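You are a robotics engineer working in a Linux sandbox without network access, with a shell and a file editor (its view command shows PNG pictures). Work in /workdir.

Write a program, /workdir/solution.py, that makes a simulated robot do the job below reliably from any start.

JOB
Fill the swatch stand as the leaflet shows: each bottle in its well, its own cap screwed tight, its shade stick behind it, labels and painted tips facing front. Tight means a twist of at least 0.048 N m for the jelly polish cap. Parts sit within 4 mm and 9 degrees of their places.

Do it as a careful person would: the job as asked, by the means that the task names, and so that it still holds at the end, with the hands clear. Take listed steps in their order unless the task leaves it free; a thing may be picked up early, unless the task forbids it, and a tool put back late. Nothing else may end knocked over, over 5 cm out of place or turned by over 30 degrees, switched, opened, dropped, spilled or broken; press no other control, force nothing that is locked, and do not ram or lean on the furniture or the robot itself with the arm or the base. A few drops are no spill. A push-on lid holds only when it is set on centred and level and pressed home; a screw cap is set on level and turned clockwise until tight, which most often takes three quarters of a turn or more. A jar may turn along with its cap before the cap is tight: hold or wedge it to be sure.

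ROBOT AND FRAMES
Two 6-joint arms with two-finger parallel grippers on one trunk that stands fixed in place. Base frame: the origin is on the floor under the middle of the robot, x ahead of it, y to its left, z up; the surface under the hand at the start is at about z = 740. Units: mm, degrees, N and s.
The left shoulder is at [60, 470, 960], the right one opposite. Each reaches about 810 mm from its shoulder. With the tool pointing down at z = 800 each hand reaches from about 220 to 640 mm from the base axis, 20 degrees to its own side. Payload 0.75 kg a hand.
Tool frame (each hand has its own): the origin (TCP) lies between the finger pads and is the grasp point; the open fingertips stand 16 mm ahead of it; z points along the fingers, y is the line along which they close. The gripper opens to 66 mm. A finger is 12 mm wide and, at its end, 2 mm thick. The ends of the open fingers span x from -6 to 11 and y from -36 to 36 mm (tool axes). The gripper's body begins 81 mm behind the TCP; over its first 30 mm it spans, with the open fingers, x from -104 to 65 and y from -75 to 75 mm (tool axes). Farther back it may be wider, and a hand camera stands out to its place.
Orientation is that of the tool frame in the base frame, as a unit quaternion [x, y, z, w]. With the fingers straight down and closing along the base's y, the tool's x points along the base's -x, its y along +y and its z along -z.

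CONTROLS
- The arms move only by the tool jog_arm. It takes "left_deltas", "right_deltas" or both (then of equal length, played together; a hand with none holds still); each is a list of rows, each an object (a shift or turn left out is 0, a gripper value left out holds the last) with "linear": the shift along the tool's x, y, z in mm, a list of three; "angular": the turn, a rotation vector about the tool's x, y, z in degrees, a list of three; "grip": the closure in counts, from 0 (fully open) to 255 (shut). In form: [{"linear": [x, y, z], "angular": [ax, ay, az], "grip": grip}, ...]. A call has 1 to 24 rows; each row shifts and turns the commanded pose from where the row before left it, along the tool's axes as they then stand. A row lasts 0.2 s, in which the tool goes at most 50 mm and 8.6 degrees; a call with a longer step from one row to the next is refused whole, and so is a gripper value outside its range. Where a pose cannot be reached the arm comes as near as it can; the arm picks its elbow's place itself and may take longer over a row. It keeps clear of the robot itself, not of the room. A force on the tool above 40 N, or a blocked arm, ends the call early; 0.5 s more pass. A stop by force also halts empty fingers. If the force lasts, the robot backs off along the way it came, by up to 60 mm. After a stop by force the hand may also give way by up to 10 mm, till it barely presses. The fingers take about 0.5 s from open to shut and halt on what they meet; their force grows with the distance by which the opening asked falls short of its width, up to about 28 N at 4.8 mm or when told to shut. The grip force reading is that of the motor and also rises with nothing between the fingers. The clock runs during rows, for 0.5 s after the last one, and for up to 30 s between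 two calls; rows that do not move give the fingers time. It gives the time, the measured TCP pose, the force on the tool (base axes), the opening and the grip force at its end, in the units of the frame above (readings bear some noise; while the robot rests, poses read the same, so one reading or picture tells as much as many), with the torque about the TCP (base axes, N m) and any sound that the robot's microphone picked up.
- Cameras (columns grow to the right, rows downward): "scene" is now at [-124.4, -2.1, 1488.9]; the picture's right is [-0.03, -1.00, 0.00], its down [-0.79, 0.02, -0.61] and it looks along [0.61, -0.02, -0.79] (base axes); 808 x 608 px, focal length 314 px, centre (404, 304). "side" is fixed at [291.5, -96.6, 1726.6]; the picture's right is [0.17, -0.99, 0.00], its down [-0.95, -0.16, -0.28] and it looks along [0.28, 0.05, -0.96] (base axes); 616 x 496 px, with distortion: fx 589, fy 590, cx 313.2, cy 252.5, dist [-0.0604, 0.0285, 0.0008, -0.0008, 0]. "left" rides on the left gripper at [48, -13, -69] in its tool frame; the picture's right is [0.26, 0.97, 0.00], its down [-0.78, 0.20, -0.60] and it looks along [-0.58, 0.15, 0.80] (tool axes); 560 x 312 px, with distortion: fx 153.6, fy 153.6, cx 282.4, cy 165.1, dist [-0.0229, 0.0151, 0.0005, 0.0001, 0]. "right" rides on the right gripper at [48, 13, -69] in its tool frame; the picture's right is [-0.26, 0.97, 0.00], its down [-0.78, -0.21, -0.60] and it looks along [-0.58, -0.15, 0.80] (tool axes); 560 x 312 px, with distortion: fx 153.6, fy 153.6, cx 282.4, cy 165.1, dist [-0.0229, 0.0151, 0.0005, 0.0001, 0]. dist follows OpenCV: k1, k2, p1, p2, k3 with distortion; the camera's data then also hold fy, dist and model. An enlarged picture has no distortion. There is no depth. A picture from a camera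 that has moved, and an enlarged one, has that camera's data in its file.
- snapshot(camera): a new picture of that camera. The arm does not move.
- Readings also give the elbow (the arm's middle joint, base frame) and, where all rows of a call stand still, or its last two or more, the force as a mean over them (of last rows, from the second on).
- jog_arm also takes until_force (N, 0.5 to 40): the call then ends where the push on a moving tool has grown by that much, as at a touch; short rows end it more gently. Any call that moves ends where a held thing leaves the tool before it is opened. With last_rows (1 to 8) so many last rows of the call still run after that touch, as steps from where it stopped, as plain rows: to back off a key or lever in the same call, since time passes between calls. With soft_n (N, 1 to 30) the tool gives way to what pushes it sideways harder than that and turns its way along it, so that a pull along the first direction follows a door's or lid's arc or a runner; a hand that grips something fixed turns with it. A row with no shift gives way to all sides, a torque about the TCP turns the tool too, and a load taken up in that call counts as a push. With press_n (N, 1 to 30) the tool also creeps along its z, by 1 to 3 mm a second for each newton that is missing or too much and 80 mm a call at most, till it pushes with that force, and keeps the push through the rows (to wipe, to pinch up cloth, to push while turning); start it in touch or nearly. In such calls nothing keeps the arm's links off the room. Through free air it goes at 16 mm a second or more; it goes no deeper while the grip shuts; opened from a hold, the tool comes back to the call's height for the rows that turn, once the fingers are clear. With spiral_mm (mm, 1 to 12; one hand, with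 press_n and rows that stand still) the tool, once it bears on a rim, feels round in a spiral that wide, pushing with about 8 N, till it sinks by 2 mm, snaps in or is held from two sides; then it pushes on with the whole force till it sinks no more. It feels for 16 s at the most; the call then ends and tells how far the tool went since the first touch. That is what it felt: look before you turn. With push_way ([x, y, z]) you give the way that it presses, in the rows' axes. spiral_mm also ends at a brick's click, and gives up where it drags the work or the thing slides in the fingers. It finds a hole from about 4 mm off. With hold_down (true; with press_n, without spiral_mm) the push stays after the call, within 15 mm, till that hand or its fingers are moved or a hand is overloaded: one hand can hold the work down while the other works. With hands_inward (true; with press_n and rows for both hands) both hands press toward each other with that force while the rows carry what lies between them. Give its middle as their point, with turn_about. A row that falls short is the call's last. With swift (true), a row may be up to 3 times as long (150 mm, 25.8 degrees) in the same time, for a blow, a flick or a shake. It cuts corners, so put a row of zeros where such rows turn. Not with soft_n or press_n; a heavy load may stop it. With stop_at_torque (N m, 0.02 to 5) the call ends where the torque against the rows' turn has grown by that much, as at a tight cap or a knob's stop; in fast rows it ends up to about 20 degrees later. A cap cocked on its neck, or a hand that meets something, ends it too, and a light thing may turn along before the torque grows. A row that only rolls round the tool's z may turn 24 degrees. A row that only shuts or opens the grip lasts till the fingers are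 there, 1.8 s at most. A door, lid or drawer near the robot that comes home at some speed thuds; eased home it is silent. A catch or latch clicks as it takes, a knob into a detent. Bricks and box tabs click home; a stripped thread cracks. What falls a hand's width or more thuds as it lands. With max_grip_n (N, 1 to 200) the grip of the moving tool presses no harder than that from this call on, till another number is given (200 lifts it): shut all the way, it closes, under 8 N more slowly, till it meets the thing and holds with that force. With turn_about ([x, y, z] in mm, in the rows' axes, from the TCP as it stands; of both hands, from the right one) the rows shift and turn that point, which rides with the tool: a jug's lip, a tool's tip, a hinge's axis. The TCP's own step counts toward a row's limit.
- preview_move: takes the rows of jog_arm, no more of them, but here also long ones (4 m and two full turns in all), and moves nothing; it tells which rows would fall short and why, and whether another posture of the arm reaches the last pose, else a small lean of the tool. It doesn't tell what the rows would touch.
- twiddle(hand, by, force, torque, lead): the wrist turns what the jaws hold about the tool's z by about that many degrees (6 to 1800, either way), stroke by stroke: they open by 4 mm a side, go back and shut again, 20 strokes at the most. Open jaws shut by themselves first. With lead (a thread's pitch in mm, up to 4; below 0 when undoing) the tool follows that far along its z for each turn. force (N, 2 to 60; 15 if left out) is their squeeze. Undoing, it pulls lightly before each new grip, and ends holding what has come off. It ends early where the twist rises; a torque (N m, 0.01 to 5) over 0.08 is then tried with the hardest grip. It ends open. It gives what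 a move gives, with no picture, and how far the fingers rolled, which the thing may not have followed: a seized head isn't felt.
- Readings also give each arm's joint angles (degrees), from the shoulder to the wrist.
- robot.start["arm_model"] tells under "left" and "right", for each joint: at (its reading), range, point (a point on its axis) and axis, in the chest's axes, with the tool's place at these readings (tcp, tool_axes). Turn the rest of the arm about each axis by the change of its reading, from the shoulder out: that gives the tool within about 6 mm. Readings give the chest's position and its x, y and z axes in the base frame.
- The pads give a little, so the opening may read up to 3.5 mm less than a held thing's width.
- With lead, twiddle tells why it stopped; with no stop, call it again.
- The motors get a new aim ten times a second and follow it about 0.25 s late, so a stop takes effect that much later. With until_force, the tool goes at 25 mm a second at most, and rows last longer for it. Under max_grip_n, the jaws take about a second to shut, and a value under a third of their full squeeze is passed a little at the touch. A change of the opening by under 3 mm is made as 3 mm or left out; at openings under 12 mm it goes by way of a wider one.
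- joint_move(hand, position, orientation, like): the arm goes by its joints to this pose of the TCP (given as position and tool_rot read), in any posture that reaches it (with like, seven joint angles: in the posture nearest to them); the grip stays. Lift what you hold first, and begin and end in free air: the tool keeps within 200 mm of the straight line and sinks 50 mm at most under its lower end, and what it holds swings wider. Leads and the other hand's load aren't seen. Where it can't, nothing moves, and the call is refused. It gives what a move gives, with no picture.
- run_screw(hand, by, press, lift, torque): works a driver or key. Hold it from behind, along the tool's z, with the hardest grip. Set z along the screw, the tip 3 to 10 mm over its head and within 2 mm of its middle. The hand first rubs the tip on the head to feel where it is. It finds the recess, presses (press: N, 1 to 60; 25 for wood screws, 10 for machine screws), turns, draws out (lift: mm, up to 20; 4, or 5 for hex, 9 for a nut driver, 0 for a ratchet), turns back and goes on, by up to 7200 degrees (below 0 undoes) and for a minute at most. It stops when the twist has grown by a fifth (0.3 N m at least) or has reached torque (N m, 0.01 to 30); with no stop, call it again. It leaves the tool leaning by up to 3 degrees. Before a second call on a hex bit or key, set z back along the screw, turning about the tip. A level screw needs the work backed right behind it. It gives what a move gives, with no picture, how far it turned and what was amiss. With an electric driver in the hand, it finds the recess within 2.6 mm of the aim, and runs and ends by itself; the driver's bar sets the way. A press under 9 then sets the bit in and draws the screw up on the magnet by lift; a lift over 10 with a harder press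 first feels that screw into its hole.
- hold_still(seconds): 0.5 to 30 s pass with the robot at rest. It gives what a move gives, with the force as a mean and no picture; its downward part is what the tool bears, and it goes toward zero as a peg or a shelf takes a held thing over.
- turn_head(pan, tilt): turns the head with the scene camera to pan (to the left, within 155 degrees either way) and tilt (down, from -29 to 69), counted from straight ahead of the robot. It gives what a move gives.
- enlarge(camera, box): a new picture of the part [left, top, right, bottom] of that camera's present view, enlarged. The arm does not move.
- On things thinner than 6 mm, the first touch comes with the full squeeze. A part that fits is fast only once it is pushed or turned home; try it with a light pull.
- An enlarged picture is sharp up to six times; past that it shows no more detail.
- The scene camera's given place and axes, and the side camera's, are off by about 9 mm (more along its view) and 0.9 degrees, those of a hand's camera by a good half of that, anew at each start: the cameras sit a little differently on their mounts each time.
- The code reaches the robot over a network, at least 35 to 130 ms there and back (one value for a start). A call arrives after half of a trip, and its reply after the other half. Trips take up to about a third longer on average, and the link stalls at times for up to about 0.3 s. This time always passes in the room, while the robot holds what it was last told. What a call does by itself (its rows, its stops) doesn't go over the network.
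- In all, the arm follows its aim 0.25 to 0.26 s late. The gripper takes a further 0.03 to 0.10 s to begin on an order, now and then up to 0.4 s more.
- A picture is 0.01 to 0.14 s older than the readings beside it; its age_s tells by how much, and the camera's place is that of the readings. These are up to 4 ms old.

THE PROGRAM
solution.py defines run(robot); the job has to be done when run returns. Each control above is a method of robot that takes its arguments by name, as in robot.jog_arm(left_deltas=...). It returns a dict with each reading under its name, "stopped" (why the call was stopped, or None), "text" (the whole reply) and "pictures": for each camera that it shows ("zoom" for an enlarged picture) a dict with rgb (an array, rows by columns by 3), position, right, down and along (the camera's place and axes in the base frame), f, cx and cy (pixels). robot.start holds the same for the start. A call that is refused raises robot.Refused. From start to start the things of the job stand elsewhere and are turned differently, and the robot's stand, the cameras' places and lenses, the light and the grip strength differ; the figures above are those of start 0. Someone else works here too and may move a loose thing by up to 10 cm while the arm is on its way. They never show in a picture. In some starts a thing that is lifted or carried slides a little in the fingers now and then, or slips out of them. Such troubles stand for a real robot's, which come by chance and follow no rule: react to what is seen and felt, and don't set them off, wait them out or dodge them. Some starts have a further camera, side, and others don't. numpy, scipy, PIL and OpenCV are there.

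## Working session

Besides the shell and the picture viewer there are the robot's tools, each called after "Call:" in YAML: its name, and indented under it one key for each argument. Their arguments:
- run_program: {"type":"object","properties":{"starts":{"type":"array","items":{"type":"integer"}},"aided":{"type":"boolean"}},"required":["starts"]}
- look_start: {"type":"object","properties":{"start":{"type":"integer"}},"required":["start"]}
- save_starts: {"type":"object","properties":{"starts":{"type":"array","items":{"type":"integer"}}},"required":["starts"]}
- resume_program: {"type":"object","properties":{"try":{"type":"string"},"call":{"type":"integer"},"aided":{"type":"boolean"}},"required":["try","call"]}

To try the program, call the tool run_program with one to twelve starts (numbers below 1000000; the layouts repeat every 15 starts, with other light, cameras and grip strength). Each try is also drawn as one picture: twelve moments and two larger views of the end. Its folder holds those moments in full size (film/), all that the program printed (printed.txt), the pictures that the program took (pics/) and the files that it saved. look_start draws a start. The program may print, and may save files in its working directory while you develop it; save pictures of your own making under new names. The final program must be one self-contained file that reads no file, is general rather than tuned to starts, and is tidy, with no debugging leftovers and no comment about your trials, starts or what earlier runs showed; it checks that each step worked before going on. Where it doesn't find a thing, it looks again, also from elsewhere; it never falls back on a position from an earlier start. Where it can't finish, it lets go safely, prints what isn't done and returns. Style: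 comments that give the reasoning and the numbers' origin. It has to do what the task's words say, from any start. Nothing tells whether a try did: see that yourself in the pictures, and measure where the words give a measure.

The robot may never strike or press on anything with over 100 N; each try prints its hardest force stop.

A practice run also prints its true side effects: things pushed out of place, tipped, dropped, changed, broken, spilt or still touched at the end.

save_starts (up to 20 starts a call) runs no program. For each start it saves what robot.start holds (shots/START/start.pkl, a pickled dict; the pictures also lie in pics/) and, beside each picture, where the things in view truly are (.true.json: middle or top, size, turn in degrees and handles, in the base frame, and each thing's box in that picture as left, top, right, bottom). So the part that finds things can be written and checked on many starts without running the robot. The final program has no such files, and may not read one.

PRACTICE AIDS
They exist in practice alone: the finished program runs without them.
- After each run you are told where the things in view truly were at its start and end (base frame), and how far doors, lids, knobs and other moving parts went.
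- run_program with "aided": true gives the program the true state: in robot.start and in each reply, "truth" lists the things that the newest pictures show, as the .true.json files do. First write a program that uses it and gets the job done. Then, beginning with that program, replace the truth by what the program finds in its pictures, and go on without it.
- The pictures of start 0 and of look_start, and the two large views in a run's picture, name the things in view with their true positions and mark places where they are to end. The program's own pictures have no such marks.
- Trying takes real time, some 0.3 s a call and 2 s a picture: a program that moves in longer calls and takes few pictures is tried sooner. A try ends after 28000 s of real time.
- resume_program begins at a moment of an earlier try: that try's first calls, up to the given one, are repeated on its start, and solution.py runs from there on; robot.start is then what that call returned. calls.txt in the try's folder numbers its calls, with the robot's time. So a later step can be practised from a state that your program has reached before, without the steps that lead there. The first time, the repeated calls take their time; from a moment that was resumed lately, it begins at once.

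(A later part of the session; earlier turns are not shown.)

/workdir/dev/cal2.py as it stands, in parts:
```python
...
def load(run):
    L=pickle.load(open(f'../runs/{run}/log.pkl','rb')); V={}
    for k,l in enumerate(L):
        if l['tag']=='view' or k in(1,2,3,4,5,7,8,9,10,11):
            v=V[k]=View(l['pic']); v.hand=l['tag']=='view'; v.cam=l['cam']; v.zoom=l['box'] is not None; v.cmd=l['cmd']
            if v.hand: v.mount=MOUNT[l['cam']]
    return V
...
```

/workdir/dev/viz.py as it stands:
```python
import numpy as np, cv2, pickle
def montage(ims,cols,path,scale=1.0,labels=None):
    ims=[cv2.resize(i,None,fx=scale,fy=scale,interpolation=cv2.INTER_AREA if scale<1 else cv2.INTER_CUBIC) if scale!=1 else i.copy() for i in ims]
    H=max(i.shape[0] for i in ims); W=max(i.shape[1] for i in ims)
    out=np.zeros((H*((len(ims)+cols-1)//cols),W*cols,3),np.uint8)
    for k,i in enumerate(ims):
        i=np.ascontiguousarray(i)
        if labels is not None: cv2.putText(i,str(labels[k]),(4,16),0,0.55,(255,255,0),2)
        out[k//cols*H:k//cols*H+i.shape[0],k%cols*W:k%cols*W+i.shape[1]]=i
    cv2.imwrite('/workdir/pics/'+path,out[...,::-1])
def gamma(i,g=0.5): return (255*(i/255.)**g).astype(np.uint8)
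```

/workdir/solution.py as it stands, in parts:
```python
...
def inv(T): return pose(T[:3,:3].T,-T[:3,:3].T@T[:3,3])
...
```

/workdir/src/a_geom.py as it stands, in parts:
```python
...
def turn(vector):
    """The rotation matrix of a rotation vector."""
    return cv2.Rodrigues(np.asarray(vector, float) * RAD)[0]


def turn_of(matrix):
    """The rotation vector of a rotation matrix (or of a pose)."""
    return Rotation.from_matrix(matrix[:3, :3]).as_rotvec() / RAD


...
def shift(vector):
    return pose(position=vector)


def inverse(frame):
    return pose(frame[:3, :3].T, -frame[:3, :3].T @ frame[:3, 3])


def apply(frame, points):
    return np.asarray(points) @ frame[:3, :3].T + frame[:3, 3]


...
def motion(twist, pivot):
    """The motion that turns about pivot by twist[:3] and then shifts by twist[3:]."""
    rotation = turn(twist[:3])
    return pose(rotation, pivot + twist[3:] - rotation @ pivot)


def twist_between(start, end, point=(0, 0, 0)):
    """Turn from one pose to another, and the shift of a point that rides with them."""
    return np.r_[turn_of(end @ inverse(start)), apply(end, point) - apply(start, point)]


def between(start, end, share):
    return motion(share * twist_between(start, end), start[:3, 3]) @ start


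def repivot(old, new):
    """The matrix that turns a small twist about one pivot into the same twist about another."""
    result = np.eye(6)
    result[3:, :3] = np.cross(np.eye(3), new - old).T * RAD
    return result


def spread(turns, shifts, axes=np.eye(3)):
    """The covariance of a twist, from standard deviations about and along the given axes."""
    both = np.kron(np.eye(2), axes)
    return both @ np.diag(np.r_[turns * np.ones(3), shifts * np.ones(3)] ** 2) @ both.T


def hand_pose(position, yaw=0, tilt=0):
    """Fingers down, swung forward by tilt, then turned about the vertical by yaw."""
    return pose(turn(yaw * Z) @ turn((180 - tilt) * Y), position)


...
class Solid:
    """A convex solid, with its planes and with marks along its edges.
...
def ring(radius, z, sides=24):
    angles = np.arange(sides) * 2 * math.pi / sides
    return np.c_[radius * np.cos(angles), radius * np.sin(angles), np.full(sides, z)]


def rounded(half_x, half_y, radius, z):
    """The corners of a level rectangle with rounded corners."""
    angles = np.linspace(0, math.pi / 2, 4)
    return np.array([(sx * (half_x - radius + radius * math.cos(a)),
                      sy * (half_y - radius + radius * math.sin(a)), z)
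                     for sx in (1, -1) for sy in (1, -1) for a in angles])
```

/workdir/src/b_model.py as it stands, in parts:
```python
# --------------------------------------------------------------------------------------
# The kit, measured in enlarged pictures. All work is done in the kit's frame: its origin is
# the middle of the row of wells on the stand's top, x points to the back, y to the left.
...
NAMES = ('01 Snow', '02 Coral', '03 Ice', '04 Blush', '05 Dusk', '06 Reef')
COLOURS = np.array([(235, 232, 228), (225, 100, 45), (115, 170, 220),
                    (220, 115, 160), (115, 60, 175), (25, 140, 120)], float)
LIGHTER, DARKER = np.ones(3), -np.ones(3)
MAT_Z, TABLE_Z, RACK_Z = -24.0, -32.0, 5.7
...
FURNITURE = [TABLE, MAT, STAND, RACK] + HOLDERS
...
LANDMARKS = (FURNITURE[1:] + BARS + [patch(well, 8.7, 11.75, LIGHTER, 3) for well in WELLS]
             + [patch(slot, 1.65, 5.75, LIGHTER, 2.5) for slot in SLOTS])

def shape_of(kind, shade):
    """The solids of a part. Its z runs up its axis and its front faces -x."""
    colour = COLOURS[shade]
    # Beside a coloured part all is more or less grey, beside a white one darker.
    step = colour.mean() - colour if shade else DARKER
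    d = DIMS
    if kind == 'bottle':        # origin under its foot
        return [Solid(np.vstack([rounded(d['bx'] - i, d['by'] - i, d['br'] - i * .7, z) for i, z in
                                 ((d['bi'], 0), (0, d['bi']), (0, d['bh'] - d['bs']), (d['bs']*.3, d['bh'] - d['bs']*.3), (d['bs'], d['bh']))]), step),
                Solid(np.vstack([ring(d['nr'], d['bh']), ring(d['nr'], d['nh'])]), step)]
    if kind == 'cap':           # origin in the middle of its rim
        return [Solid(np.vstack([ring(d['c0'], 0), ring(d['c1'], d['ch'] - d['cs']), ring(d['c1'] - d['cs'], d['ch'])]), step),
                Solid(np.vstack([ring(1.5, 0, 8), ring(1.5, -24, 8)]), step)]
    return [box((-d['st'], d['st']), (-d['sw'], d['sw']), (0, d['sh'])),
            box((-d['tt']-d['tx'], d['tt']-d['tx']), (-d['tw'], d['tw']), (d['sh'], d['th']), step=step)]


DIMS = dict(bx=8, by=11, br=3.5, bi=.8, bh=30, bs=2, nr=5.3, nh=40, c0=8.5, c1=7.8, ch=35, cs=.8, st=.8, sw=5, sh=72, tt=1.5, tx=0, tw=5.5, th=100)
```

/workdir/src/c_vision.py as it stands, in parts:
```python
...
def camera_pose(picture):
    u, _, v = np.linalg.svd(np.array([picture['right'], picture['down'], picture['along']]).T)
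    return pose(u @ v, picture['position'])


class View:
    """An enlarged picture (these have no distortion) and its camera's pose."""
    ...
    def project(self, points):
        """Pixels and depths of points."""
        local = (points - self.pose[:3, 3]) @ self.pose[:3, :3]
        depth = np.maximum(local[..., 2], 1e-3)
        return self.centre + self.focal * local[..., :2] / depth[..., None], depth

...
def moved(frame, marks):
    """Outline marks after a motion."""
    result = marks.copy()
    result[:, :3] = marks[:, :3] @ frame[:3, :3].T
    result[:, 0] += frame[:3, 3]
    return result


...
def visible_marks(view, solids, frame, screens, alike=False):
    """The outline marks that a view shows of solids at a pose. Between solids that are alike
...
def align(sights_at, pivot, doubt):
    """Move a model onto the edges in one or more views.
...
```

View /workdir/pics/a.png

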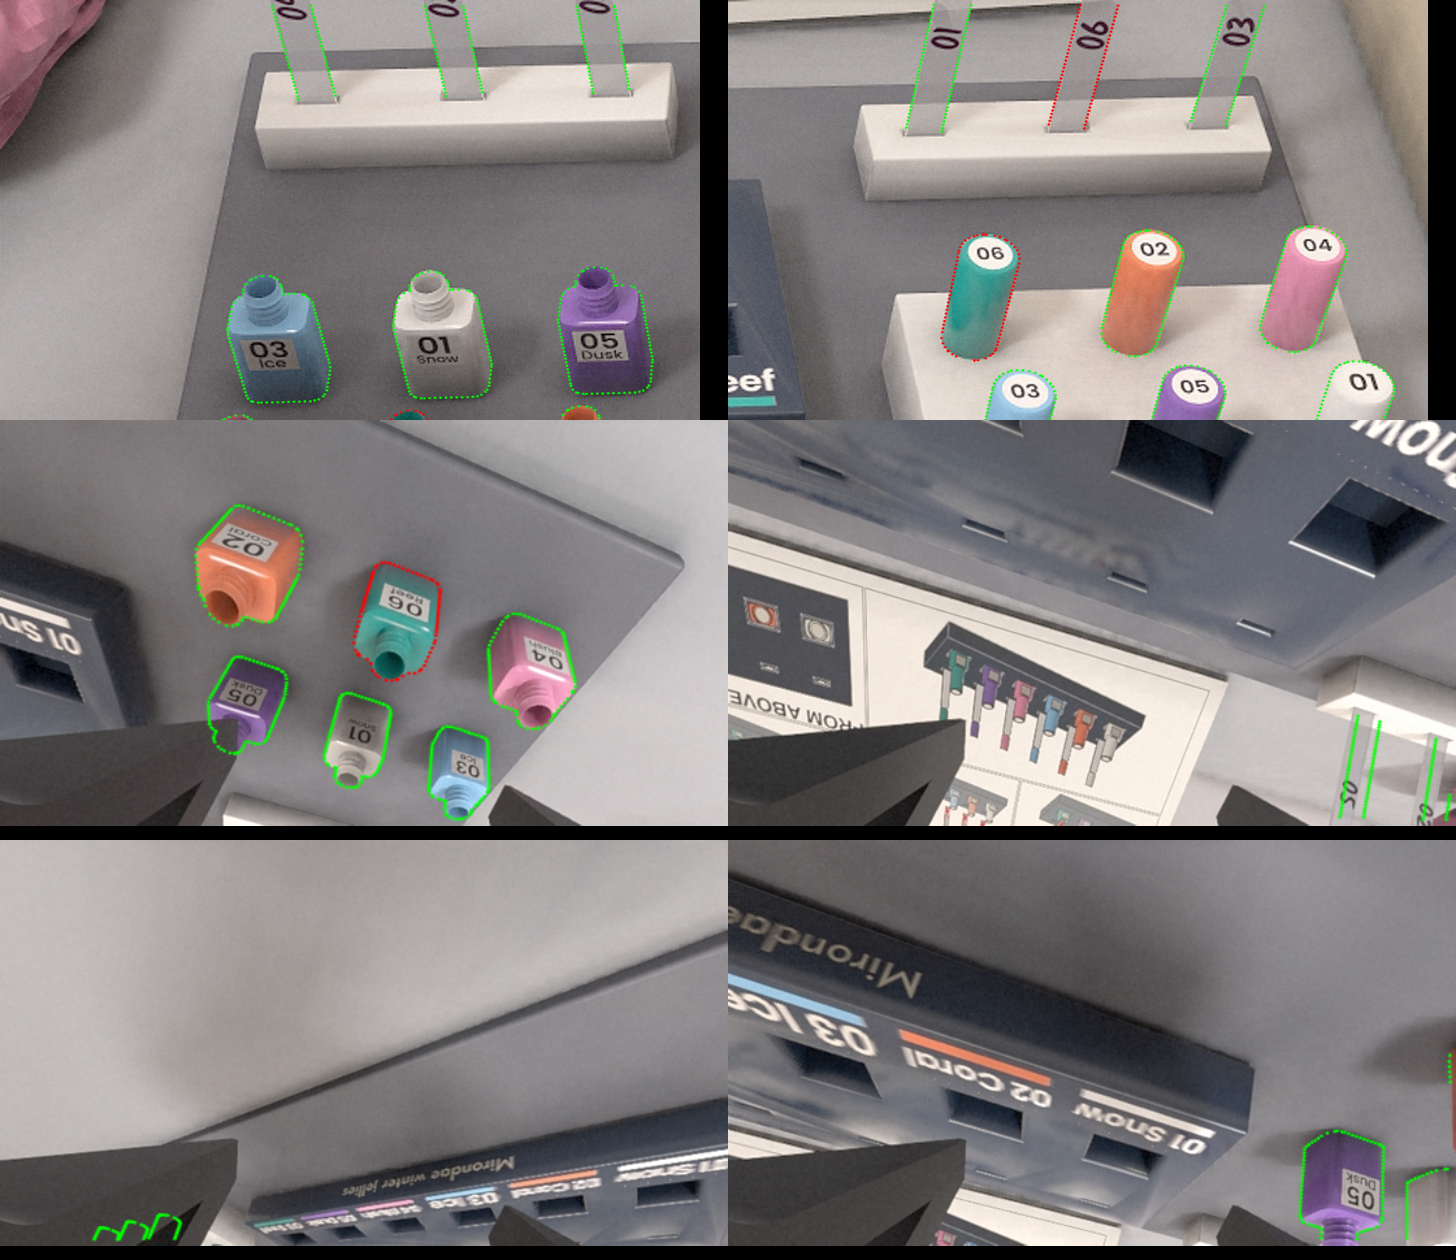

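```bash
cd /workdir/src; python - <<'EOF'
s=open('b_model.py').read()
i=s.index('def shape_of')
s=s[:i]+'''def shape_of(kind, shade):
    """The solids of a part. Its z runs up its axis and its front faces -x."""
    colour = COLOURS[shade]
    # Beside a coloured part all is more or less grey; beside a white one it is darker.
    step = colour.mean() - colour if shade else DARKER
    if kind == 'bottle':        # body and neck; the origin is under its foot
        levels = ((2.2, 0), (0.7, 0.9), (0, 2.6), (0, 28.3), (0.8, 30.1), (2.6, 30.9))
        return [Solid(np.vstack([rounded(8 - d, 11.1 - d, 3.9 - 0.7 * d, z) for d, z in levels]), step),
                Solid(np.vstack([ring(5.15, 30.9), ring(5.15, 39.8)]), step)]
    if kind == 'cap':           # body and brush; the origin is the middle of its rim
        return [Solid(np.vstack([ring(8.2, 0), ring(8.2, 33.7), ring(7.6, 34.3)]), step),
                Solid(np.vstack([ring(1.5, 0, 8), ring(1.5, -24, 8)]), step)]
    return [box((-0.8, 0.8), (-5.15, 5.15), (0, 75)),      # clear blade and painted tip
            box((-0.8, 0.4), (-5.5, 5.5), (75, 100), step=step)]


# --------------------------------------------------------------------------------------
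# The hand, in the tool's frame
# --------------------------------------------------------------------------------------
def finger(side, sections, **more):
    """A finger of the shut hand, from cross-sections (z, x from, x to, y from, y to)."""
    return Solid([(x, side * y, z) for z, x0, x1, y0, y1 in sections
                  for x in (x0, x1) for y in (y0, y1)], **more)


# The fingers are wedges that lean inward, so they pinch with their ends.
WEDGE = ((16, -0.3, 9.7, -0.1, 1.55), (-20, -14.1, 15.9, 3.5, 17.6))
FINGER_ENDS = {side: finger(side, WEDGE, step=LIGHTER, spacing=1) for side in (1, -1)}
FINGER_ROOTS = {side: finger(side, (WEDGE[1], (-45, -25, 30, 4, 26), (-81, -30, 32, 4, 26)), spacing=6)
                for side in (1, -1)}
PALM = [box((-30, 30), (-75, 75), (-160, -81), spacing=12),      # rail and motor
        box((34, 65), (-27, 27), (-100, -62), spacing=6),        # camera
        box((-104, -30), (-30, 30), (-150, -81), spacing=12)]    # bracket


def finger_solids(frame, opening, *sets):
    return [(fingers[side], frame @ shift(side * opening / 2 * Y)) for fingers in sets for side in (1, -1)]
'''
open('b_model.py','w').write(s)
EOF
cat > d_arm.py <<'EOF'


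# --------------------------------------------------------------------------------------
# The arm
# --------------------------------------------------------------------------------------
UPPER_ARM, ELBOW_BEND = math.hypot(60, 300), math.degrees(math.atan2(60, 300))
FOREARM, HAND = 300.0, 199.8        # link lengths, as in robot.start['arm_model']
# Joint ranges with a reserve; the wrist's bend stays off zero, where its two rolls flip.
LOWEST = np.array([-170, -100, 24, -170, 14, -170])
HIGHEST = np.array([170, 66, 170, 170, 118, 170])


class Trouble(Exception):
    """A step did not work out."""


def chain(side, joints):
    """Tool pose in the base frame, and a point and the axis of each joint."""
    steps = ((-side * Z, (60, side * 470, 960)), (Y, (0, 0, 0)), (Y, (60, 0, 300)),
             (-side * Z, (0, 0, FOREARM)), (Y, (0, 0, 0)), (-side * Z, (0, 0, 0)))
    frame, points, axes = np.eye(4), [], []
    for (axis, offset), angle in zip(steps, joints):
        frame = frame @ pose(turn(axis * angle), offset)
        points.append(frame[:3, 3])
        axes.append(frame[:3, :3] @ axis)
    return frame @ shift(HAND * Z), np.array(points), np.array(axes)


def joints_of(side, tool):
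    """The joint angles for a tool pose in the base frame; out of reach, the arm is stretched."""
    wrist = tool[:3, 3] - HAND * tool[:3, 2] - (60, side * 470, 960)
    span = min(np.linalg.norm(wrist), UPPER_ARM + FOREARM - 0.01)
    waist = math.atan2(wrist[1], wrist[0]) / RAD
    lift = math.acos((UPPER_ARM ** 2 + span ** 2 - FOREARM ** 2) / (2 * UPPER_ARM * span)) / RAD
    shoulder = math.atan2(math.hypot(*wrist[:2]), wrist[2]) / RAD - lift - ELBOW_BEND
    elbow = math.acos((span ** 2 - UPPER_ARM ** 2 - FOREARM ** 2) / (2 * UPPER_ARM * FOREARM)) / RAD + ELBOW_BEND
    rest = (turn(waist * Z) @ turn((shoulder + elbow) * Y)).T @ tool[:3, :3]
    return np.array([-side * waist, shoulder, elbow, -side * math.atan2(rest[1, 2], rest[0, 2]) / RAD,
                     math.acos(min(max(rest[2, 2], -1), 1)) / RAD,
                     -side * math.atan2(rest[2, 1], -rest[2, 0]) / RAD])


def eased(count):
    """Shares of a way that start and stop gently."""
    shares = np.arange(1, count + 1) / count
    return shares ** 2 * (3 - 2 * shares)


class Arm:
    """One arm, whose poses are given in the kit's frame.

    Two faults are learnt as it works. The readings are off, which a Kalman filter on the hand
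    camera's pictures puts down to the base's place, a bias of each joint and a small local
    rest. And each joint comes to rest short of its command, by one lag on the way up and
    another on the way down, so the commands are sent ahead by these.
    """
    LOCAL_DOUBT = spread(0.25, 0.9)

    def __init__(self, robot, hand):
        self.robot, self.hand, self.side = robot, hand, 1 if hand == 'left' else -1
        self.read(robot.start)
        self.aim = self.reading                 # the commanded pose, in the base frame
        self.lags = {1: np.array([-0.1, -0.4, -0.5, -0.1, -0.2, -0.3]),
                     -1: np.array([0.1, 1.3, 0.3, 0.4, 0.4, 0.3])}
        self.base, self.bias, self.local = np.eye(4), np.zeros(6), np.zeros(6)
        self.doubt = np.zeros((18, 18))         # of base, bias and local rest
        self.doubt[:6, :6] = spread((0.2, 0.2, 1), 15)
        self.doubt[6:12, 6:12] = np.diag(np.array([0.3, 1, 1.2, 3, 2, 2.5]) ** 2)
        self.doubt[12:, 12:] = self.LOCAL_DOUBT
        self.camera = robot.start['pictures'][hand]
        self.told_mount = inverse(self.reading) @ camera_pose(self.camera)
        self.mount = self.told_mount            # the camera's true pose in the tool's frame
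        self.load = None

    def read(self, reply):
        self.reading = pose(Rotation.from_quat(reply[self.hand + '_tool_rot']).as_matrix(),
                            reply[self.hand + '_position'])
        self.joints = joints_of(self.side, self.reading)
        self.opening = reply[self.hand + '_gripper_width']
        self.reply = reply

    def tool_at(self, joints):
        tool = self.base @ chain(self.side, joints + self.bias)[0]
        return motion(self.local, tool[:3, 3]) @ tool

    @property
    def tool(self):
        return self.tool_at(self.joints)

    def joints_for(self, tool):
        plain = inverse(self.base) @ motion(-self.local, tool[:3, 3]) @ tool
        return joints_of(self.side, plain) - self.bias

    def reserve(self, tool):
        """By how many degrees all joints stay within their ranges at a pose."""
        joints = self.joints_for(tool)
        return min((joints - LOWEST).min(), (HIGHEST - joints).min())

    # ---- learning where the hand truly is
    def rates(self, pivot):
        """The hand's twist about pivot for a unit change of each of the 18 unknowns."""
        _, points, axes = chain(self.side, self.joints + self.bias)
        points, axes = apply(self.base, points), axes @ self.base[:3, :3].T
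        return np.hstack([repivot(np.zeros(3), pivot), np.c_[axes, np.cross(axes, pivot - points) * RAD].T,
                          repivot(self.tool[:3, 3], pivot)])

    def hand_doubt(self, pivot):
        rates = self.rates(pivot)
        return rates @ self.doubt @ rates.T

    def learn(self, twist, pivot, doubt_after):
        """Take in that the hand is off by twist, with the doubt that is left about that."""
        before = self.hand_doubt(pivot)
        gain = self.doubt @ self.rates(pivot).T @ np.linalg.inv(before)
        change = gain @ twist
        self.doubt -= gain @ (before - doubt_after) @ gain.T
        self.base = motion(change[:6], np.zeros(3)) @ self.base
        self.bias, self.local = self.bias + change[6:12], self.local + change[12:]

    def forget(self, kept):
        """The local rest fades as the arm moves on."""
        self.local = self.local * kept
        self.doubt[12:] *= kept
        self.doubt[:, 12:] *= kept
        self.doubt[12:, 12:] += (1 - kept ** 2) * self.LOCAL_DOUBT

    # ---- moving
    def rows_to(self, aim):
        """Rows that take the command to aim, within a row's limits of 50 mm and 8.6 degrees."""
        twist, rows = twist_between(self.aim, aim), []
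        count = math.ceil(max(np.linalg.norm(twist[:3]) / 8, np.linalg.norm(twist[3:]) / 48, 1e-6))
        for k in range(count):
            goal = between(self.aim, aim, 1 / (count - k))
            step, self.aim = inverse(self.aim) @ goal, goal
            rows.append({'linear': step[:3, 3].tolist(), 'angular': turn_of(step).tolist()})
        return rows

    def jog(self, rows, **options):
        before = self.joints
        for first in range(0, len(rows), 24):
            reply = self.robot.jog_arm(**{self.hand + '_deltas': rows[first:first + 24]}, **options)
            self.read(reply)
            if reply['stopped']:
                self.aim = self.reading
                raise Trouble(f'the {self.hand} arm was stopped: {reply["stopped"]}')
        self.forget(math.exp(-0.01 - np.linalg.norm(self.joints - before) / 60))

    def follow(self, path, free=True):
        """Go through joint angles, a row for each. Only in free air do the lags show."""
        lag = (self.lags[1] + self.lags[-1]) / 2
        ways, rows, before = np.zeros(6), [], self.joints
        smallest = np.array([0.03, 0.03, 0.06, 0.2, 0.1, 0.3])     # about 0.3 mm at the fingers
        for k, joints in enumerate(path):
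            ahead = path[min(k + 2, len(path) - 1)] - before
            ways = np.where(abs(ahead) > smallest, np.sign(ahead), ways)
            lag = np.select([ways > 0, ways < 0], [self.lags[1], self.lags[-1]], lag)
            rows += self.rows_to(chain(self.side, joints - lag)[0])
            before = joints
        self.jog(rows + [{}])
        if free:
            for way in (1, -1):
                self.lags[way] += 0.6 * (ways == way) * (self.joints - path[-1]).clip(-1.5, 1.5)

    def swing(self, *stops):
        """Go from one set of joint angles to the next, at up to 150 mm and 35 degrees a second."""
        path = [self.joints]
        for joints in stops:
            start = path[-1]
            distance = np.linalg.norm(twist_between(self.tool_at(start), self.tool_at(joints))[3:])
            count = 2 + int(max(distance / 20, abs(joints - start).max() / 4.5))
            path += [start + share * (joints - start) for share in eased(count)]
        self.follow(path[1:])

    def line(self, tool, stride=6.0, free=True):
        """Go straight to a pose, by about stride mm a row."""
        start = self.tool
        twist = twist_between(start, tool)
        count = 2 + int(max(np.linalg.norm(twist[3:]) / stride, np.linalg.norm(twist[:3]) / 4))
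        self.follow([self.joints_for(between(start, tool, share)) for share in eased(count)], free)

    def settle(self, tool, point=(0, 0, 0), tolerance=0.6, tries=6):
        """Correct till a point of the hand is within tolerance sideways (thrice that in height)."""
        for _ in range(tries):
            miss = twist_between(self.tool, tool, point)
            askew = np.linalg.norm(miss[:3]) > 0.8
            if not askew and np.linalg.norm(miss[3:] * (1, 1, 1 / 3)) < tolerance:
                break
            self.line(tool if askew else shift(miss[3:]) @ self.tool)

    def open_to(self, width):
        self.jog([{'grip': round(255 * (1 - min(width, 66) / 66))}])

    def shut(self, force):
        self.jog([{'grip': 255}], max_grip_n=force)
EOF
cat > e_world.py <<'EOF'


# --------------------------------------------------------------------------------------
# What the robot knows of the table, and how it looks at it
# --------------------------------------------------------------------------------------
HERE = np.eye(4)


class Part:
    def __init__(self, kind, shade):
        self.kind, self.shade = kind, shade
        self.name = f'{kind} {NAMES[shade]}'
        self.solids = shape_of(kind, shade)
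        self.middle = np.array([0, 0, {'bottle': 18, 'cap': 17, 'stick': 60}[kind]], float)
        self.place = None       # its pose in the kit's frame or, when held, in the tool's
        self.holder = None
        self.doubt = None       # of its pose, in its own axes and about its middle

    @property
    def pose(self):
        return self.holder.tool @ self.place if self.holder else self.place


def enlarge(robot, camera, whole, local_point, zoom):
    """An enlarged picture round a point given in the camera's frame."""
    size = np.array(whole['rgb'].shape[1::-1])
    middle = whole['f'] * local_point[:2] / max(local_point[2], 1) + (whole['cx'], whole['cy'])
    corner = np.clip(middle - size / zoom / 2, 0, size - size / zoom)
    corners = [int(value) for value in (*corner, *(corner + size / zoom))]
    return robot.enlarge(camera=camera, box=corners)['pictures']['zoom']


class World:
    def __init__(self, robot):
        self.robot = robot
        self.arms = [Arm(robot, 'left'), Arm(robot, 'right')]
        self.parts = [Part(kind, shade) for kind in ('bottle', 'cap', 'stick') for shade in range(6)]
        self.head = None        # the scene camera's pose, as told and as it truly is

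    def part(self, kind, shade):
        return next(part for part in self.parts if (part.kind, part.shade) == (kind, shade))

    def obstacles(self, *without):
        """(solid, pose) of the furniture and of the parts that are not in a hand."""
        return [(solid, HERE) for solid in FURNITURE] + [
            (solid, part.place) for part in self.parts for solid in part.solids
            if part.place is not None and not part.holder and part not in without]

    def hand_screens(self, view, *without):
        """(solid, pose) of the fingers and what they hold."""
        screens = []
        for arm in self.arms:
            own = arm is view.arm
            tool = view.pose @ inverse(arm.mount) if own else arm.tool
            screens += finger_solids(tool, arm.opening, FINGER_ENDS, FINGER_ROOTS)
            screens += [] if own else [(solid, tool) for solid in PALM]
            if arm.load and arm.load not in without:
                screens += [(solid, tool @ arm.load.place) for solid in arm.load.solids]
        return screens

    def locate_camera(self, view, pivot, doubt):
        """The twist by which a view's camera is off, from the kit's edges; see align."""
        obstacles, guess = self.obstacles(), view.pose

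        def sights_at(kit_motion):
            view.pose = inverse(kit_motion) @ guess
            marks = visible_marks(view, LANDMARKS, HERE, obstacles + self.hand_screens(view))
            view.pose = guess
            return [(view, moved(kit_motion, marks))]

        twist, doubt_after, share = align(sights_at, pivot, doubt)
        return twist_between(HERE, inverse(motion(twist, pivot)), pivot) if False else np.r_[-twist[:3], -turn(-twist[:3]) @ twist[3:]], doubt_after, share

    def hand_view(self, arm, point=None, zoom=1.0):
        """Look with a hand's camera, and learn from the kit's edges where the hand is."""
        local = Z if point is None else apply(inverse(arm.tool @ arm.mount), point)
        picture = enlarge(self.robot, arm.hand, arm.camera, local, zoom)
        arm.joints = joints_of(arm.side, camera_pose(picture) @ inverse(arm.told_mount))
        view = View(picture, arm.tool @ arm.mount)
        view.arm, pivot = arm, arm.tool[:3, 3]
        twist, doubt, view.share = self.locate_camera(view, pivot, arm.hand_doubt(pivot))
        view.twist = twist
        if view.share > 0.4:
            arm.learn(twist, pivot, doubt)
            view.pose = arm.tool @ arm.mount
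        return view

    def scene_view(self, point, zoom, doubt=spread(0.05, 0.3)):
        local = apply(inverse(self.head), point)
        view = View(enlarge(self.robot, 'scene', self.robot.start['pictures']['scene'], local, zoom), self.head)
        view.arm = None
        twist, _, view.share = self.locate_camera(view, point, doubt)
        view.twist = twist
        if view.share > 0.4:
            view.pose = motion(twist, point) @ view.pose
        return view

    def calibrate_camera(self, arm):
        """Find the camera's true place on the hand from the fingers' outlines at two openings.
        The hand must be over the bare table."""
        shots, told = [], []
        for width in (66, 40, 20):
            arm.open_to(width)
            picture = enlarge(self.robot, arm.hand, arm.camera, apply(inverse(arm.mount), 5 * Z), 2.2)
            told.append(twist_between(arm.told_mount, inverse(arm.reading) @ camera_pose(picture)))
            shots.append((View(picture, arm.mount), arm.opening))
        arm.told_mount = motion(np.mean(told, 0), arm.told_mount[:3, 3]) @ arm.told_mount

        def sights_at(error):
            sights = []
            for view, opening in shots:
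                marks = np.concatenate([visible_marks(view, [solid], frame, [])
                                        for solid, frame in finger_solids(error, opening, FINGER_ENDS)])
                sights.append((view, marks[apply(inverse(error), marks[:, 0])[:, 2] > -19]))
            return sights

        pivot = arm.mount[:3, 3]
        twist, _, share = align(sights_at, pivot, spread(1.0, (4, 4, 8), arm.mount[:3, :3]))
        if share > 0.7:
            arm.mount = inverse(motion(twist, pivot)) @ arm.mount
        return share, twist

    def fit(self, part, views, guess, doubt):
        """Refine a guess of a part's pose in the kit's frame, with doubt in the part's axes.
        Gives the pose, the doubt that is left and the share of the outline that was found."""
        pivot, axes = apply(guess, part.middle), np.kron(np.eye(2), guess[:3, :3])
        screens = [self.obstacles(part) + self.hand_screens(view, part) for view in views]

        def sights_at(error):
            return [(view, visible_marks(view, part.solids, error @ guess, screen, part.kind != 'stick'))
                    for view, screen in zip(views, screens)]

        twist, doubt, share = align(sights_at, pivot, axes @ doubt @ axes.T)
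        return motion(twist, pivot) @ guess, axes.T @ doubt @ axes, share
EOF
cd ../dev; cat > devlib.py <<'EOF'


# ---------------- development aids ----------------
import pickle,time,traceback
np.set_printoptions(precision=1,suppress=True,linewidth=200)
LOG=open('out.txt','w'); NPIC=[0]; T0=time.time()
def P(*a): print(*[('%.2f'%x if isinstance(x,float) else x) for x in a],file=LOG,flush=True)
def draw(im,view,pts,col):
    for u in view.project(pts)[0]:
        if np.all(abs(u)<5000): cv2.circle(im,tuple(np.round(u*16).astype(int)),8,col,-1,cv2.LINE_AA,4)
def save(w,view,tag,parts=(),kit=True):
    im=(255*(view.image/255)**.7).astype(np.uint8)
    if kit: draw(im,view,visible_marks(view,LANDMARKS,HERE,w.obstacles()+w.hand_screens(view))[:,0],(255,255,0))
    for p in parts:
        T=p.pose if not(p.holder and p.holder is view.arm) else view.pose@inverse(p.holder.mount)@p.place
        draw(im,view,visible_marks(view,p.solids,T,w.obstacles(p)+w.hand_screens(view,p),p.kind!='stick')[:,0],(255,0,0) if p.shade==5 else (0,255,0))
    if view.arm: im=np.ascontiguousarray(im[::-1,::-1])
    cv2.putText(im,f'{NPIC[0]} {tag}',(4,16),0,.5,(255,0,0),2)
    cv2.imwrite(f'v{NPIC[0]:03d}.jpg',im[...,::-1],[cv2.IMWRITE_JPEG_QUALITY,93])
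    pickle.dump(dict(rgb=view.image.astype(np.uint8),f=view.focal,c=view.centre,pose=view.pose,arm=view.arm and view.arm.hand,tag=tag,parts={p.name:p.pose for p in w.parts if p.place is not None},tools=[(a.tool,a.opening,a.mount) for a in w.arms]),open(f'v{NPIC[0]:03d}.pkl','wb'))
    NPIC[0]+=1; return NPIC[0]-1
def tw(T): return np.r_[T[:3,3],turn_of(T)]
NOMINAL={'bottle':[(523,187),(473,142),(523,232),(473,232),(523,142),(473,187)],'cap':[(473,-328),(523,-283),(473,-238),(523,-328),(473,-283),(523,-238)],'stick':[(616,-243),(616,190),(616,-329),(616,233),(616,147),(616,-286)]}
def park(arm): arm.swing(joints_of(arm.side,hand_pose([300,arm.side*400,1000])))
def setup(robot,origin=(533.5,-48,772),hands=(0,1)):
    w=World(robot)
    for p in w.parts:
        x,y=NOMINAL[p.kind][p.shade]; p.place=pose(turn(-2.3*Y*(p.kind=='stick')),[x-533.5+2.2*(p.kind=='stick'),y+48,{'bottle':MAT_Z,'cap':RACK_Z,'stick':-22}[p.kind]])
    for a in w.arms: a.base=shift(-np.array(origin)); park(a)
    robot.turn_head(pan=-3,tilt=48)
    w.head=w.arms[0].base@camera_pose(robot.snapshot(camera='scene')['pictures']['scene'])
    v=w.scene_view(np.zeros(3),2.8,repivot(w.head[:3,3],np.zeros(3))@spread(.7,8)@repivot(w.head[:3,3],np.zeros(3)).T); w.head=v.pose; P('scene',v.share,v.twist); save(w,v,'scene',w.parts)
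    for k in hands:
        a=w.arms[k]; s=a.side
        a.swing(joints_of(s,hand_pose([300,s*250,870],0,-15))); P(a.hand,'mount',*w.calibrate_camera(a)); a.open_to(66)
        for x,y,z,yaw,tilt in ((-70,s*150,130,0,10),(-40,s*90,100,0,35),(-60,s*130,90,-s*35,25),(-30,s*220,100,s*10,20)):
            a.swing(a.joints_for(hand_pose([x,y,z],yaw,tilt))); v=w.hand_view(a); P(' view',save(w,v,'cal'),v.share,v.twist,'bias',a.bias,'local',a.local)
        park(a)
    return w
EOF
cat > e7.py <<'EOF'
def run(robot):
    w=setup(robot); P('time',time.time()-T0)
EOF
cat > mk.sh <<'EOF'
#!/bin/bash
cd /workdir; cat src/[a-y]_*.py dev/devlib.py dev/$1 > solution.py; python -c "compile(open('/workdir/solution.py').read(),'s','exec')"
EOF
cat > mon.py <<'EOF'
import sys,glob,cv2
from viz import *
d=sorted(glob.glob('/workdir/runs/'+sys.argv[1]+'*'))[-1]; ids=[]
for a in sys.argv[2].split(','):
    ids+=list(range(int(a.split('-')[0]),int(a.split('-')[1])+1)) if '-' in a else [int(a)]
ims=[cv2.imread(f'{d}/v{i:03d}.jpg') for i in ids]; ims=[i[...,::-1] for i in ims if i is not None]
H=min(i.shape[0] for i in ims); ims=[cv2.resize(i,None,fx=H/i.shape[0],fy=H/i.shape[0],interpolation=cv2.INTER_AREA) for i in ims]
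montage(ims,int(sys.argv[3]) if len(sys.argv)>3 else 3,'a.png',float(sys.argv[4]) if len(sys.argv)>4 else 1)
EOF
chmod +x mk.sh; ./mk.sh e7.py
```

```text
(no output)
```

Call:
run_program:
  starts: [2]
  aided: true

```text
start 2: the program ran to its end; ended at 62 s after 39 calls; force stops 0; side effects: none; picture: runs/010_start2/film.png
truly, at the start (base frame, mm): jelly polish bottle middle [523.0, 187.0, 768.0], turned -90.0 degrees; shade stick middle [616.0, -243.0, 800.0], turned -90.0 degrees; jelly polish bottle middle [473.0, 142.0, 768.0], turned -90.0 degrees; shade stick middle [616.0, 190.0, 800.0], turned -90.0 degrees; jelly polish bottle middle [523.0, 232.0, 768.0], turned -90.0 degrees; shade stick middle [616.0, -329.0, 800.0], turned -90.0 degrees; jelly polish bottle middle [473.0, 232.0, 768.0], turned -90.0 degrees; shade stick middle [616.0, 233.0, 800.0], turned -90.0 degrees; jelly polish bottle middle [523.0, 142.0, 768.0], turned -90.0 degrees; shade stick middle [616.0, 147.0, 800.0], turned -90.0 degrees; jelly polish bottle middle [473.0, 187.0, 768.0], turned -90.0 degrees; shade stick middle [616.0, -286.0, 800.0], turned -90.0 degrees; jelly polish cap middle [473.0, -328.0, 782.0], turned -90.0 degrees; jelly polish cap middle [523.0, -283.0, 782.0], turned -90.0 degrees; jelly polish cap middle [473.0, -238.0, 782.0], turned -90.0 degrees; jelly polish cap middle [523.0, -328.0, 782.0], turned -90.0 degrees
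truly, at the end (base frame, mm): jelly polish bottle middle [523.0, 187.0, 768.0], turned -90.0 degrees; shade stick middle [616.0, -243.0, 800.0], turned -90.0 degrees; jelly polish bottle middle [473.0, 142.0, 768.0], turned -90.0 degrees; shade stick middle [616.0, 190.0, 800.0], turned -90.0 degrees; jelly polish bottle middle [523.0, 232.0, 768.0], turned -90.0 degrees; shade stick middle [616.0, -329.0, 800.0], turned -90.0 degrees; jelly polish bottle middle [473.0, 232.0, 768.0], turned -90.0 degrees; shade stick middle [616.0, 233.0, 800.0], turned -90.0 degrees; jelly polish bottle middle [523.0, 142.0, 768.0], turned -90.0 degrees; shade stick middle [616.0, 147.0, 800.0], turned -90.0 degrees; jelly polish bottle middle [473.0, 187.0, 768.0], turned -90.0 degrees; shade stick middle [616.0, -286.0, 800.0], turned -90.0 degrees; jelly polish cap middle [473.0, -328.0, 782.0], turned -90.0 degrees; jelly polish cap middle [523.0, -283.0, 782.0], turned -90.0 degrees; jelly polish cap middle [473.0, -238.0, 782.0], turned -90.0 degrees; jelly polish cap middle [523.0, -328.0, 782.0], turned -90.0 degrees
```

```bash
cd /workdir/dev; cat ../runs/010_start2/out.txt; python mon.py 010 0-8
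```

```text
scene 0.97 [ -0.6   0.1   0.5 -20.4   2.6   6.8]
left mount 1.00 [-0.3 -1.  -0.3  1.2 -0.1  3.5]
 view 1 0.79 [-1.7 -0.5  1.7 -0.2 -2.6 -0.7] bias [-0.  -0.2 -0.2  0.7 -1.   1.4] local [-0. -0.  0. -0.  0. -0.]
 view 2 0.92 [ 0.3 -0.2  0.1 -0.4  4.6 -2. ] bias [-0.1  0.5 -1.3  1.3 -0.8  0.3] local [ 0.1 -0.3 -0.  -0.4  1.3 -0.5]
 view 3 0.89 [-1.  -0.2  0.2 -0.1  0.4  1.3] bias [-0.2  0.4 -1.2  1.6 -1.3 -0.1] local [-0.6 -0.1  0.  -0.3  0.4  0.3]
 view 4 0.90 [ 0.2 -0.2 -0.3  0.   0.6  0.1] bias [-0.2  0.4 -1.2  1.6 -1.3 -0.1] local [-0.1 -0.2 -0.2 -0.1  0.5  0.2]
right mount 1.00 [ 0.3 -1.4 -0.6  1.5  3.3  6.7]
 view 5 0.91 [-2.4 -1.2 -0.3  3.1 -2.6  0.2] bias [-0.   0.1  0.  -3.   0.4  1. ] local [-0. -0. -0. -0.  0.  0.]
 view 6 0.94 [-0.1 -0.8 -0.7  1.1 -2.2 -0.6] bias [-0.  -0.2 -1.  -2.7  1.6  0.7] local [-0.  -0.3 -0.  -0.3 -0.5 -0.4]
 view 7 0.94 [ 0.8  0.4 -0.1 -1.1  1.1  0.1] bias [-0.  -0.4 -0.9 -2.5  1.9  1. ] local [ 0.5  0.1 -0.1 -0.7  0.4  0. ]
 view 8 0.92 [-0.3 -0.3  0.1  1.5 -0.3 -0. ] bias [ 0.  -0.3 -1.2 -2.6  2.   1.3] local [-0.1 -0.1  0.1  0.4 -0.  -0.1]
time 45.26
```

View /workdir/pics/a.png

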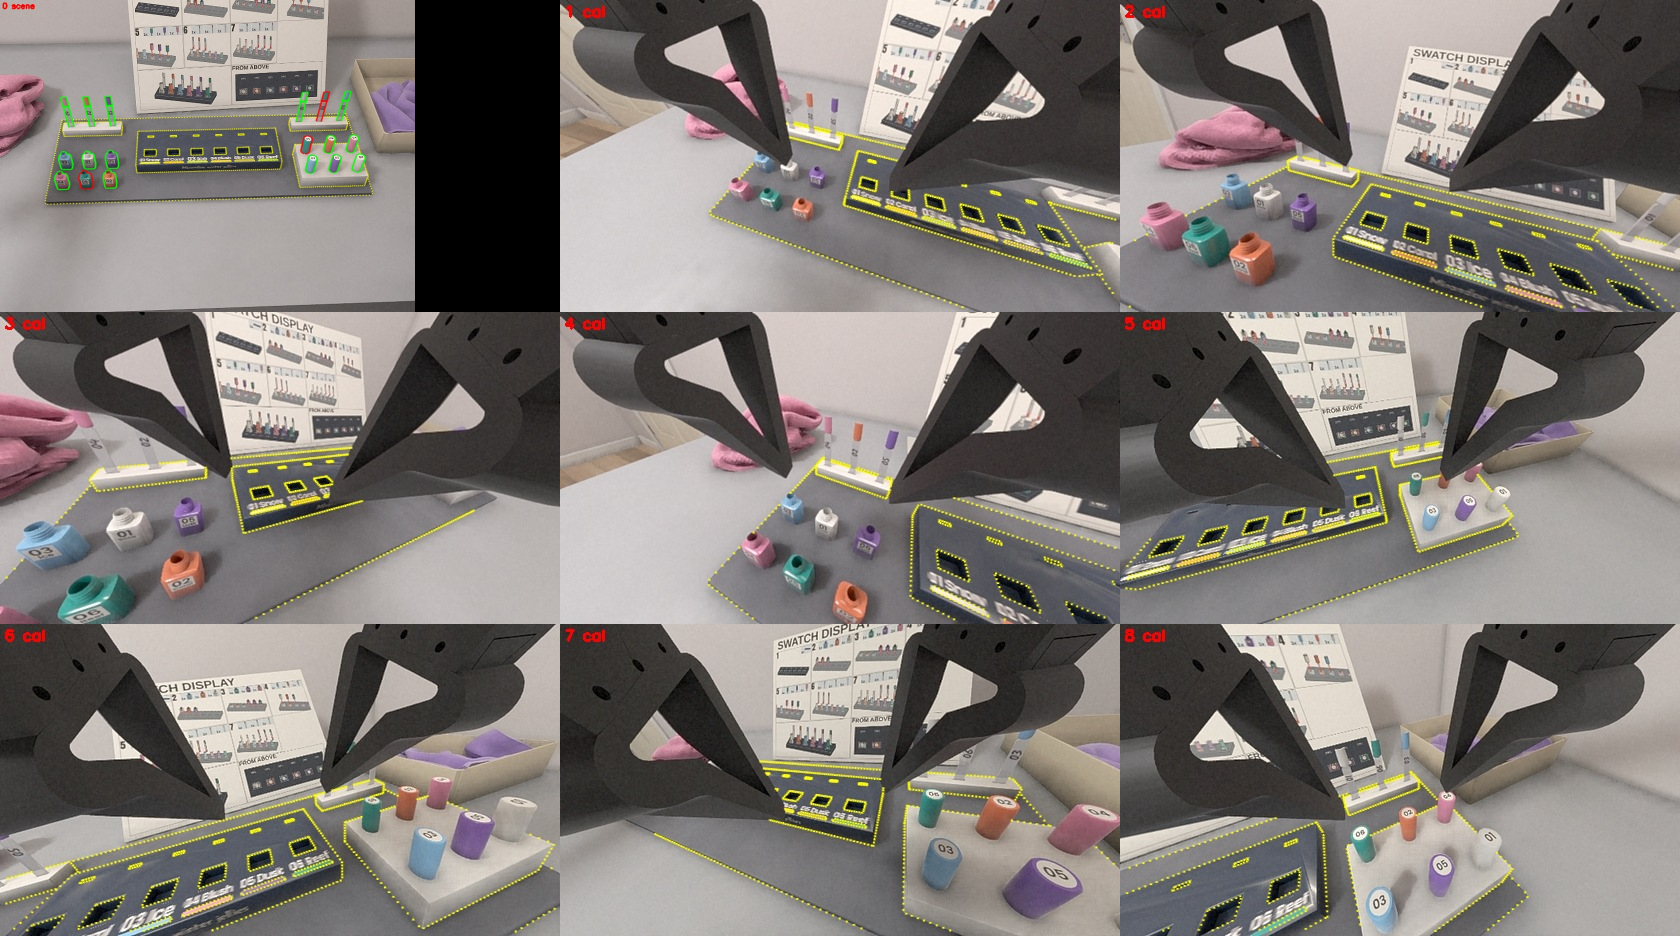

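```bash
cd /workdir/dev; cat > prim.py <<'EOF'

def grasp_of(point,yaw,tilt,depth=0): return hand_pose(point,yaw,tilt)@shift([-4.7,0,depth-16])
def back(T,up,rear=0): return shift(up*Z)@T@shift(-rear*Z)
def see_part(w,a,p,doubt,tag,zoom=1.5):
    v=w.hand_view(a,apply(p.pose,p.middle*(.3 if p.holder else 1)),zoom); g=p.pose
    T,d,s=w.fit(p,[v],g,doubt); e=twist_between(g,T,p.middle)
    p.place=inverse(a.tool)@T if p.holder else T
    P('  see',save(w,v,tag,[p]),tag,'kit %.2f'%v.share,v.twist,'| part %.2f'%s,e,'sd',np.sqrt(np.diag(d)),'at',tw(p.pose)); return v
def pick(w,a,p,G,width,force=200,up=25,rear=0,lift=45,rest=spread((.5,.5,3),(2,2,.4))):
    P('PICK',p.name,a.hand,'reserve',a.reserve(p.pose@G)); a.open_to(width+14)
    a.swing(a.joints_for(back(p.pose@G,70,rear)),a.joints_for(back(p.pose@G,up,rear)))
    see_part(w,a,p,rest,'pre'); a.settle(back(p.pose@G,up,rear),tolerance=1); a.line(p.pose@G); a.settle(p.pose@G)
    see_part(w,a,p,rest/4,'at'); a.settle(p.pose@G); P('  err',twist_between(p.pose@G,a.tool))
    a.shut(force); P('  shut',a.opening,a.reply[a.hand+'_grip_force'],twist_between(p.pose@G,a.tool))
    p.place=inverse(a.tool)@p.pose; p.holder=a; a.load=p
    see_part(w,a,p,spread((1.5,3,1.5),(1.5,1,1.5)),'shut')
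    a.line(back(a.tool,lift),4); see_part(w,a,p,spread((1.5,3,1.5),(1.5,1,1.5)),'lifted')
HELD=spread((.5,1,.5),.6)
def hover(w,a,p,goal,h,foot=np.zeros(3)):
    for k in range(3):
        a.settle(back(goal,h)@inverse(p.place),apply(p.place,foot),.5); see_part(w,a,p,HELD,'hover')
        if np.linalg.norm(twist_between(goal,p.pose,foot)[3:5])<.6: break
def push(w,a,p,goal,depths,foot=np.zeros(3)):
    for d in depths:
        a.line(back(goal,-d)@inverse(p.place),2,free=False); P('  push',d,twist_between(goal,p.pose,foot),a.reply[a.hand+'_force'])
def release(w,a,p,width):
    T=p.pose; a.open_to(width+12); p.place=T; p.holder=None; a.load=None
EOF
cat > e8.py <<'EOF'
def run(robot):
    w=setup(robot); a=w.arms[0]
    try:
      for i,tilt,force in ((0,25,200),(1,35,12),(2,50,200)):
        p=w.part('bottle',i); pick(w,a,p,grasp_of([1,0,21],0,tilt),22,force)
        goal=shift(WELLS[i]); a.swing(a.joints_for(back(goal,30)@inverse(p.place))); see_part(w,a,p,HELD,'over')
        for k in range(4):
            hover(w,a,p,goal,3); push(w,a,p,goal,(2,5))
            see_part(w,a,p,HELD,'in')
            if p.pose[2,3]<-2.5: break
        push(w,a,p,goal,(12,)); release(w,a,p,22); p.place=shift(WELLS[i]-22*Z); a.line(back(a.tool,25))
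        see_part(w,a,p,spread(1.5,(.7,.7,3)),'left'); a.line(back(a.tool,40),10)
    except Exception: P(traceback.format_exc())
    park(a); P('time',time.time()-T0)
EOF
sed -i 's#dev/devlib.py dev/\$1#dev/devlib.py $(for f in "$@"; do echo dev/$f; done)#' mk.sh; ./mk.sh prim.py e8.py
```

```text
(no output)
```

Call:
run_program:
  starts: [2]
  aided: true

```text
start 2: the program ran to its end; ended at 237 s after 172 calls; force stops 0; side effects: none; picture: runs/011_start2/film.png
truly, at the start (base frame, mm): jelly polish bottle middle [523.0, 187.0, 768.0], turned -90.0 degrees; shade stick middle [616.0, -243.0, 800.0], turned -90.0 degrees; jelly polish bottle middle [473.0, 142.0, 768.0], turned -90.0 degrees; shade stick middle [616.0, 190.0, 800.0], turned -90.0 degrees; jelly polish bottle middle [523.0, 232.0, 768.0], turned -90.0 degrees; shade stick middle [616.0, -329.0, 800.0], turned -90.0 degrees; jelly polish bottle middle [473.0, 232.0, 768.0], turned -90.0 degrees; shade stick middle [616.0, 233.0, 800.0], turned -90.0 degrees; jelly polish bottle middle [523.0, 142.0, 768.0], turned -90.0 degrees; shade stick middle [616.0, 147.0, 800.0], turned -90.0 degrees; jelly polish bottle middle [473.0, 187.0, 768.0], turned -90.0 degrees; shade stick middle [616.0, -286.0, 800.0], turned -90.0 degrees; jelly polish cap middle [473.0, -328.0, 782.0], turned -90.0 degrees; jelly polish cap middle [523.0, -283.0, 782.0], turned -90.0 degrees; jelly polish cap middle [473.0, -238.0, 782.0], turned -90.0 degrees; jelly polish cap middle [523.0, -328.0, 782.0], turned -90.0 degrees
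truly, at the end (base frame, mm): jelly polish bottle middle [534.0, 67.0, 779.0], turned -89.0 degrees; shade stick middle [616.0, -243.0, 800.0], turned -90.0 degrees; jelly polish bottle middle [533.0, 22.0, 779.0], turned -90.0 degrees; shade stick middle [616.0, 190.0, 800.0], turned -90.0 degrees; jelly polish bottle middle [534.0, -25.0, 779.0], turned -89.0 degrees; shade stick middle [616.0, -329.0, 800.0], turned -90.0 degrees; jelly polish bottle middle [473.0, 232.0, 768.0], turned -90.0 degrees; shade stick middle [616.0, 233.0, 800.0], turned -90.0 degrees; jelly polish bottle middle [523.0, 142.0, 768.0], turned -90.0 degrees; shade stick middle [616.0, 147.0, 800.0], turned -90.0 degrees; jelly polish bottle middle [473.0, 187.0, 768.0], turned -90.0 degrees; shade stick middle [616.0, -286.0, 800.0], turned -90.0 degrees; jelly polish cap middle [473.0, -328.0, 782.0], turned -90.0 degrees; jelly polish cap middle [523.0, -283.0, 782.0], turned -90.0 degrees; jelly polish cap middle [473.0, -238.0, 782.0], turned -90.0 degrees; jelly polish cap middle [523.0, -328.0, 782.0], turned -90.0 degrees
```

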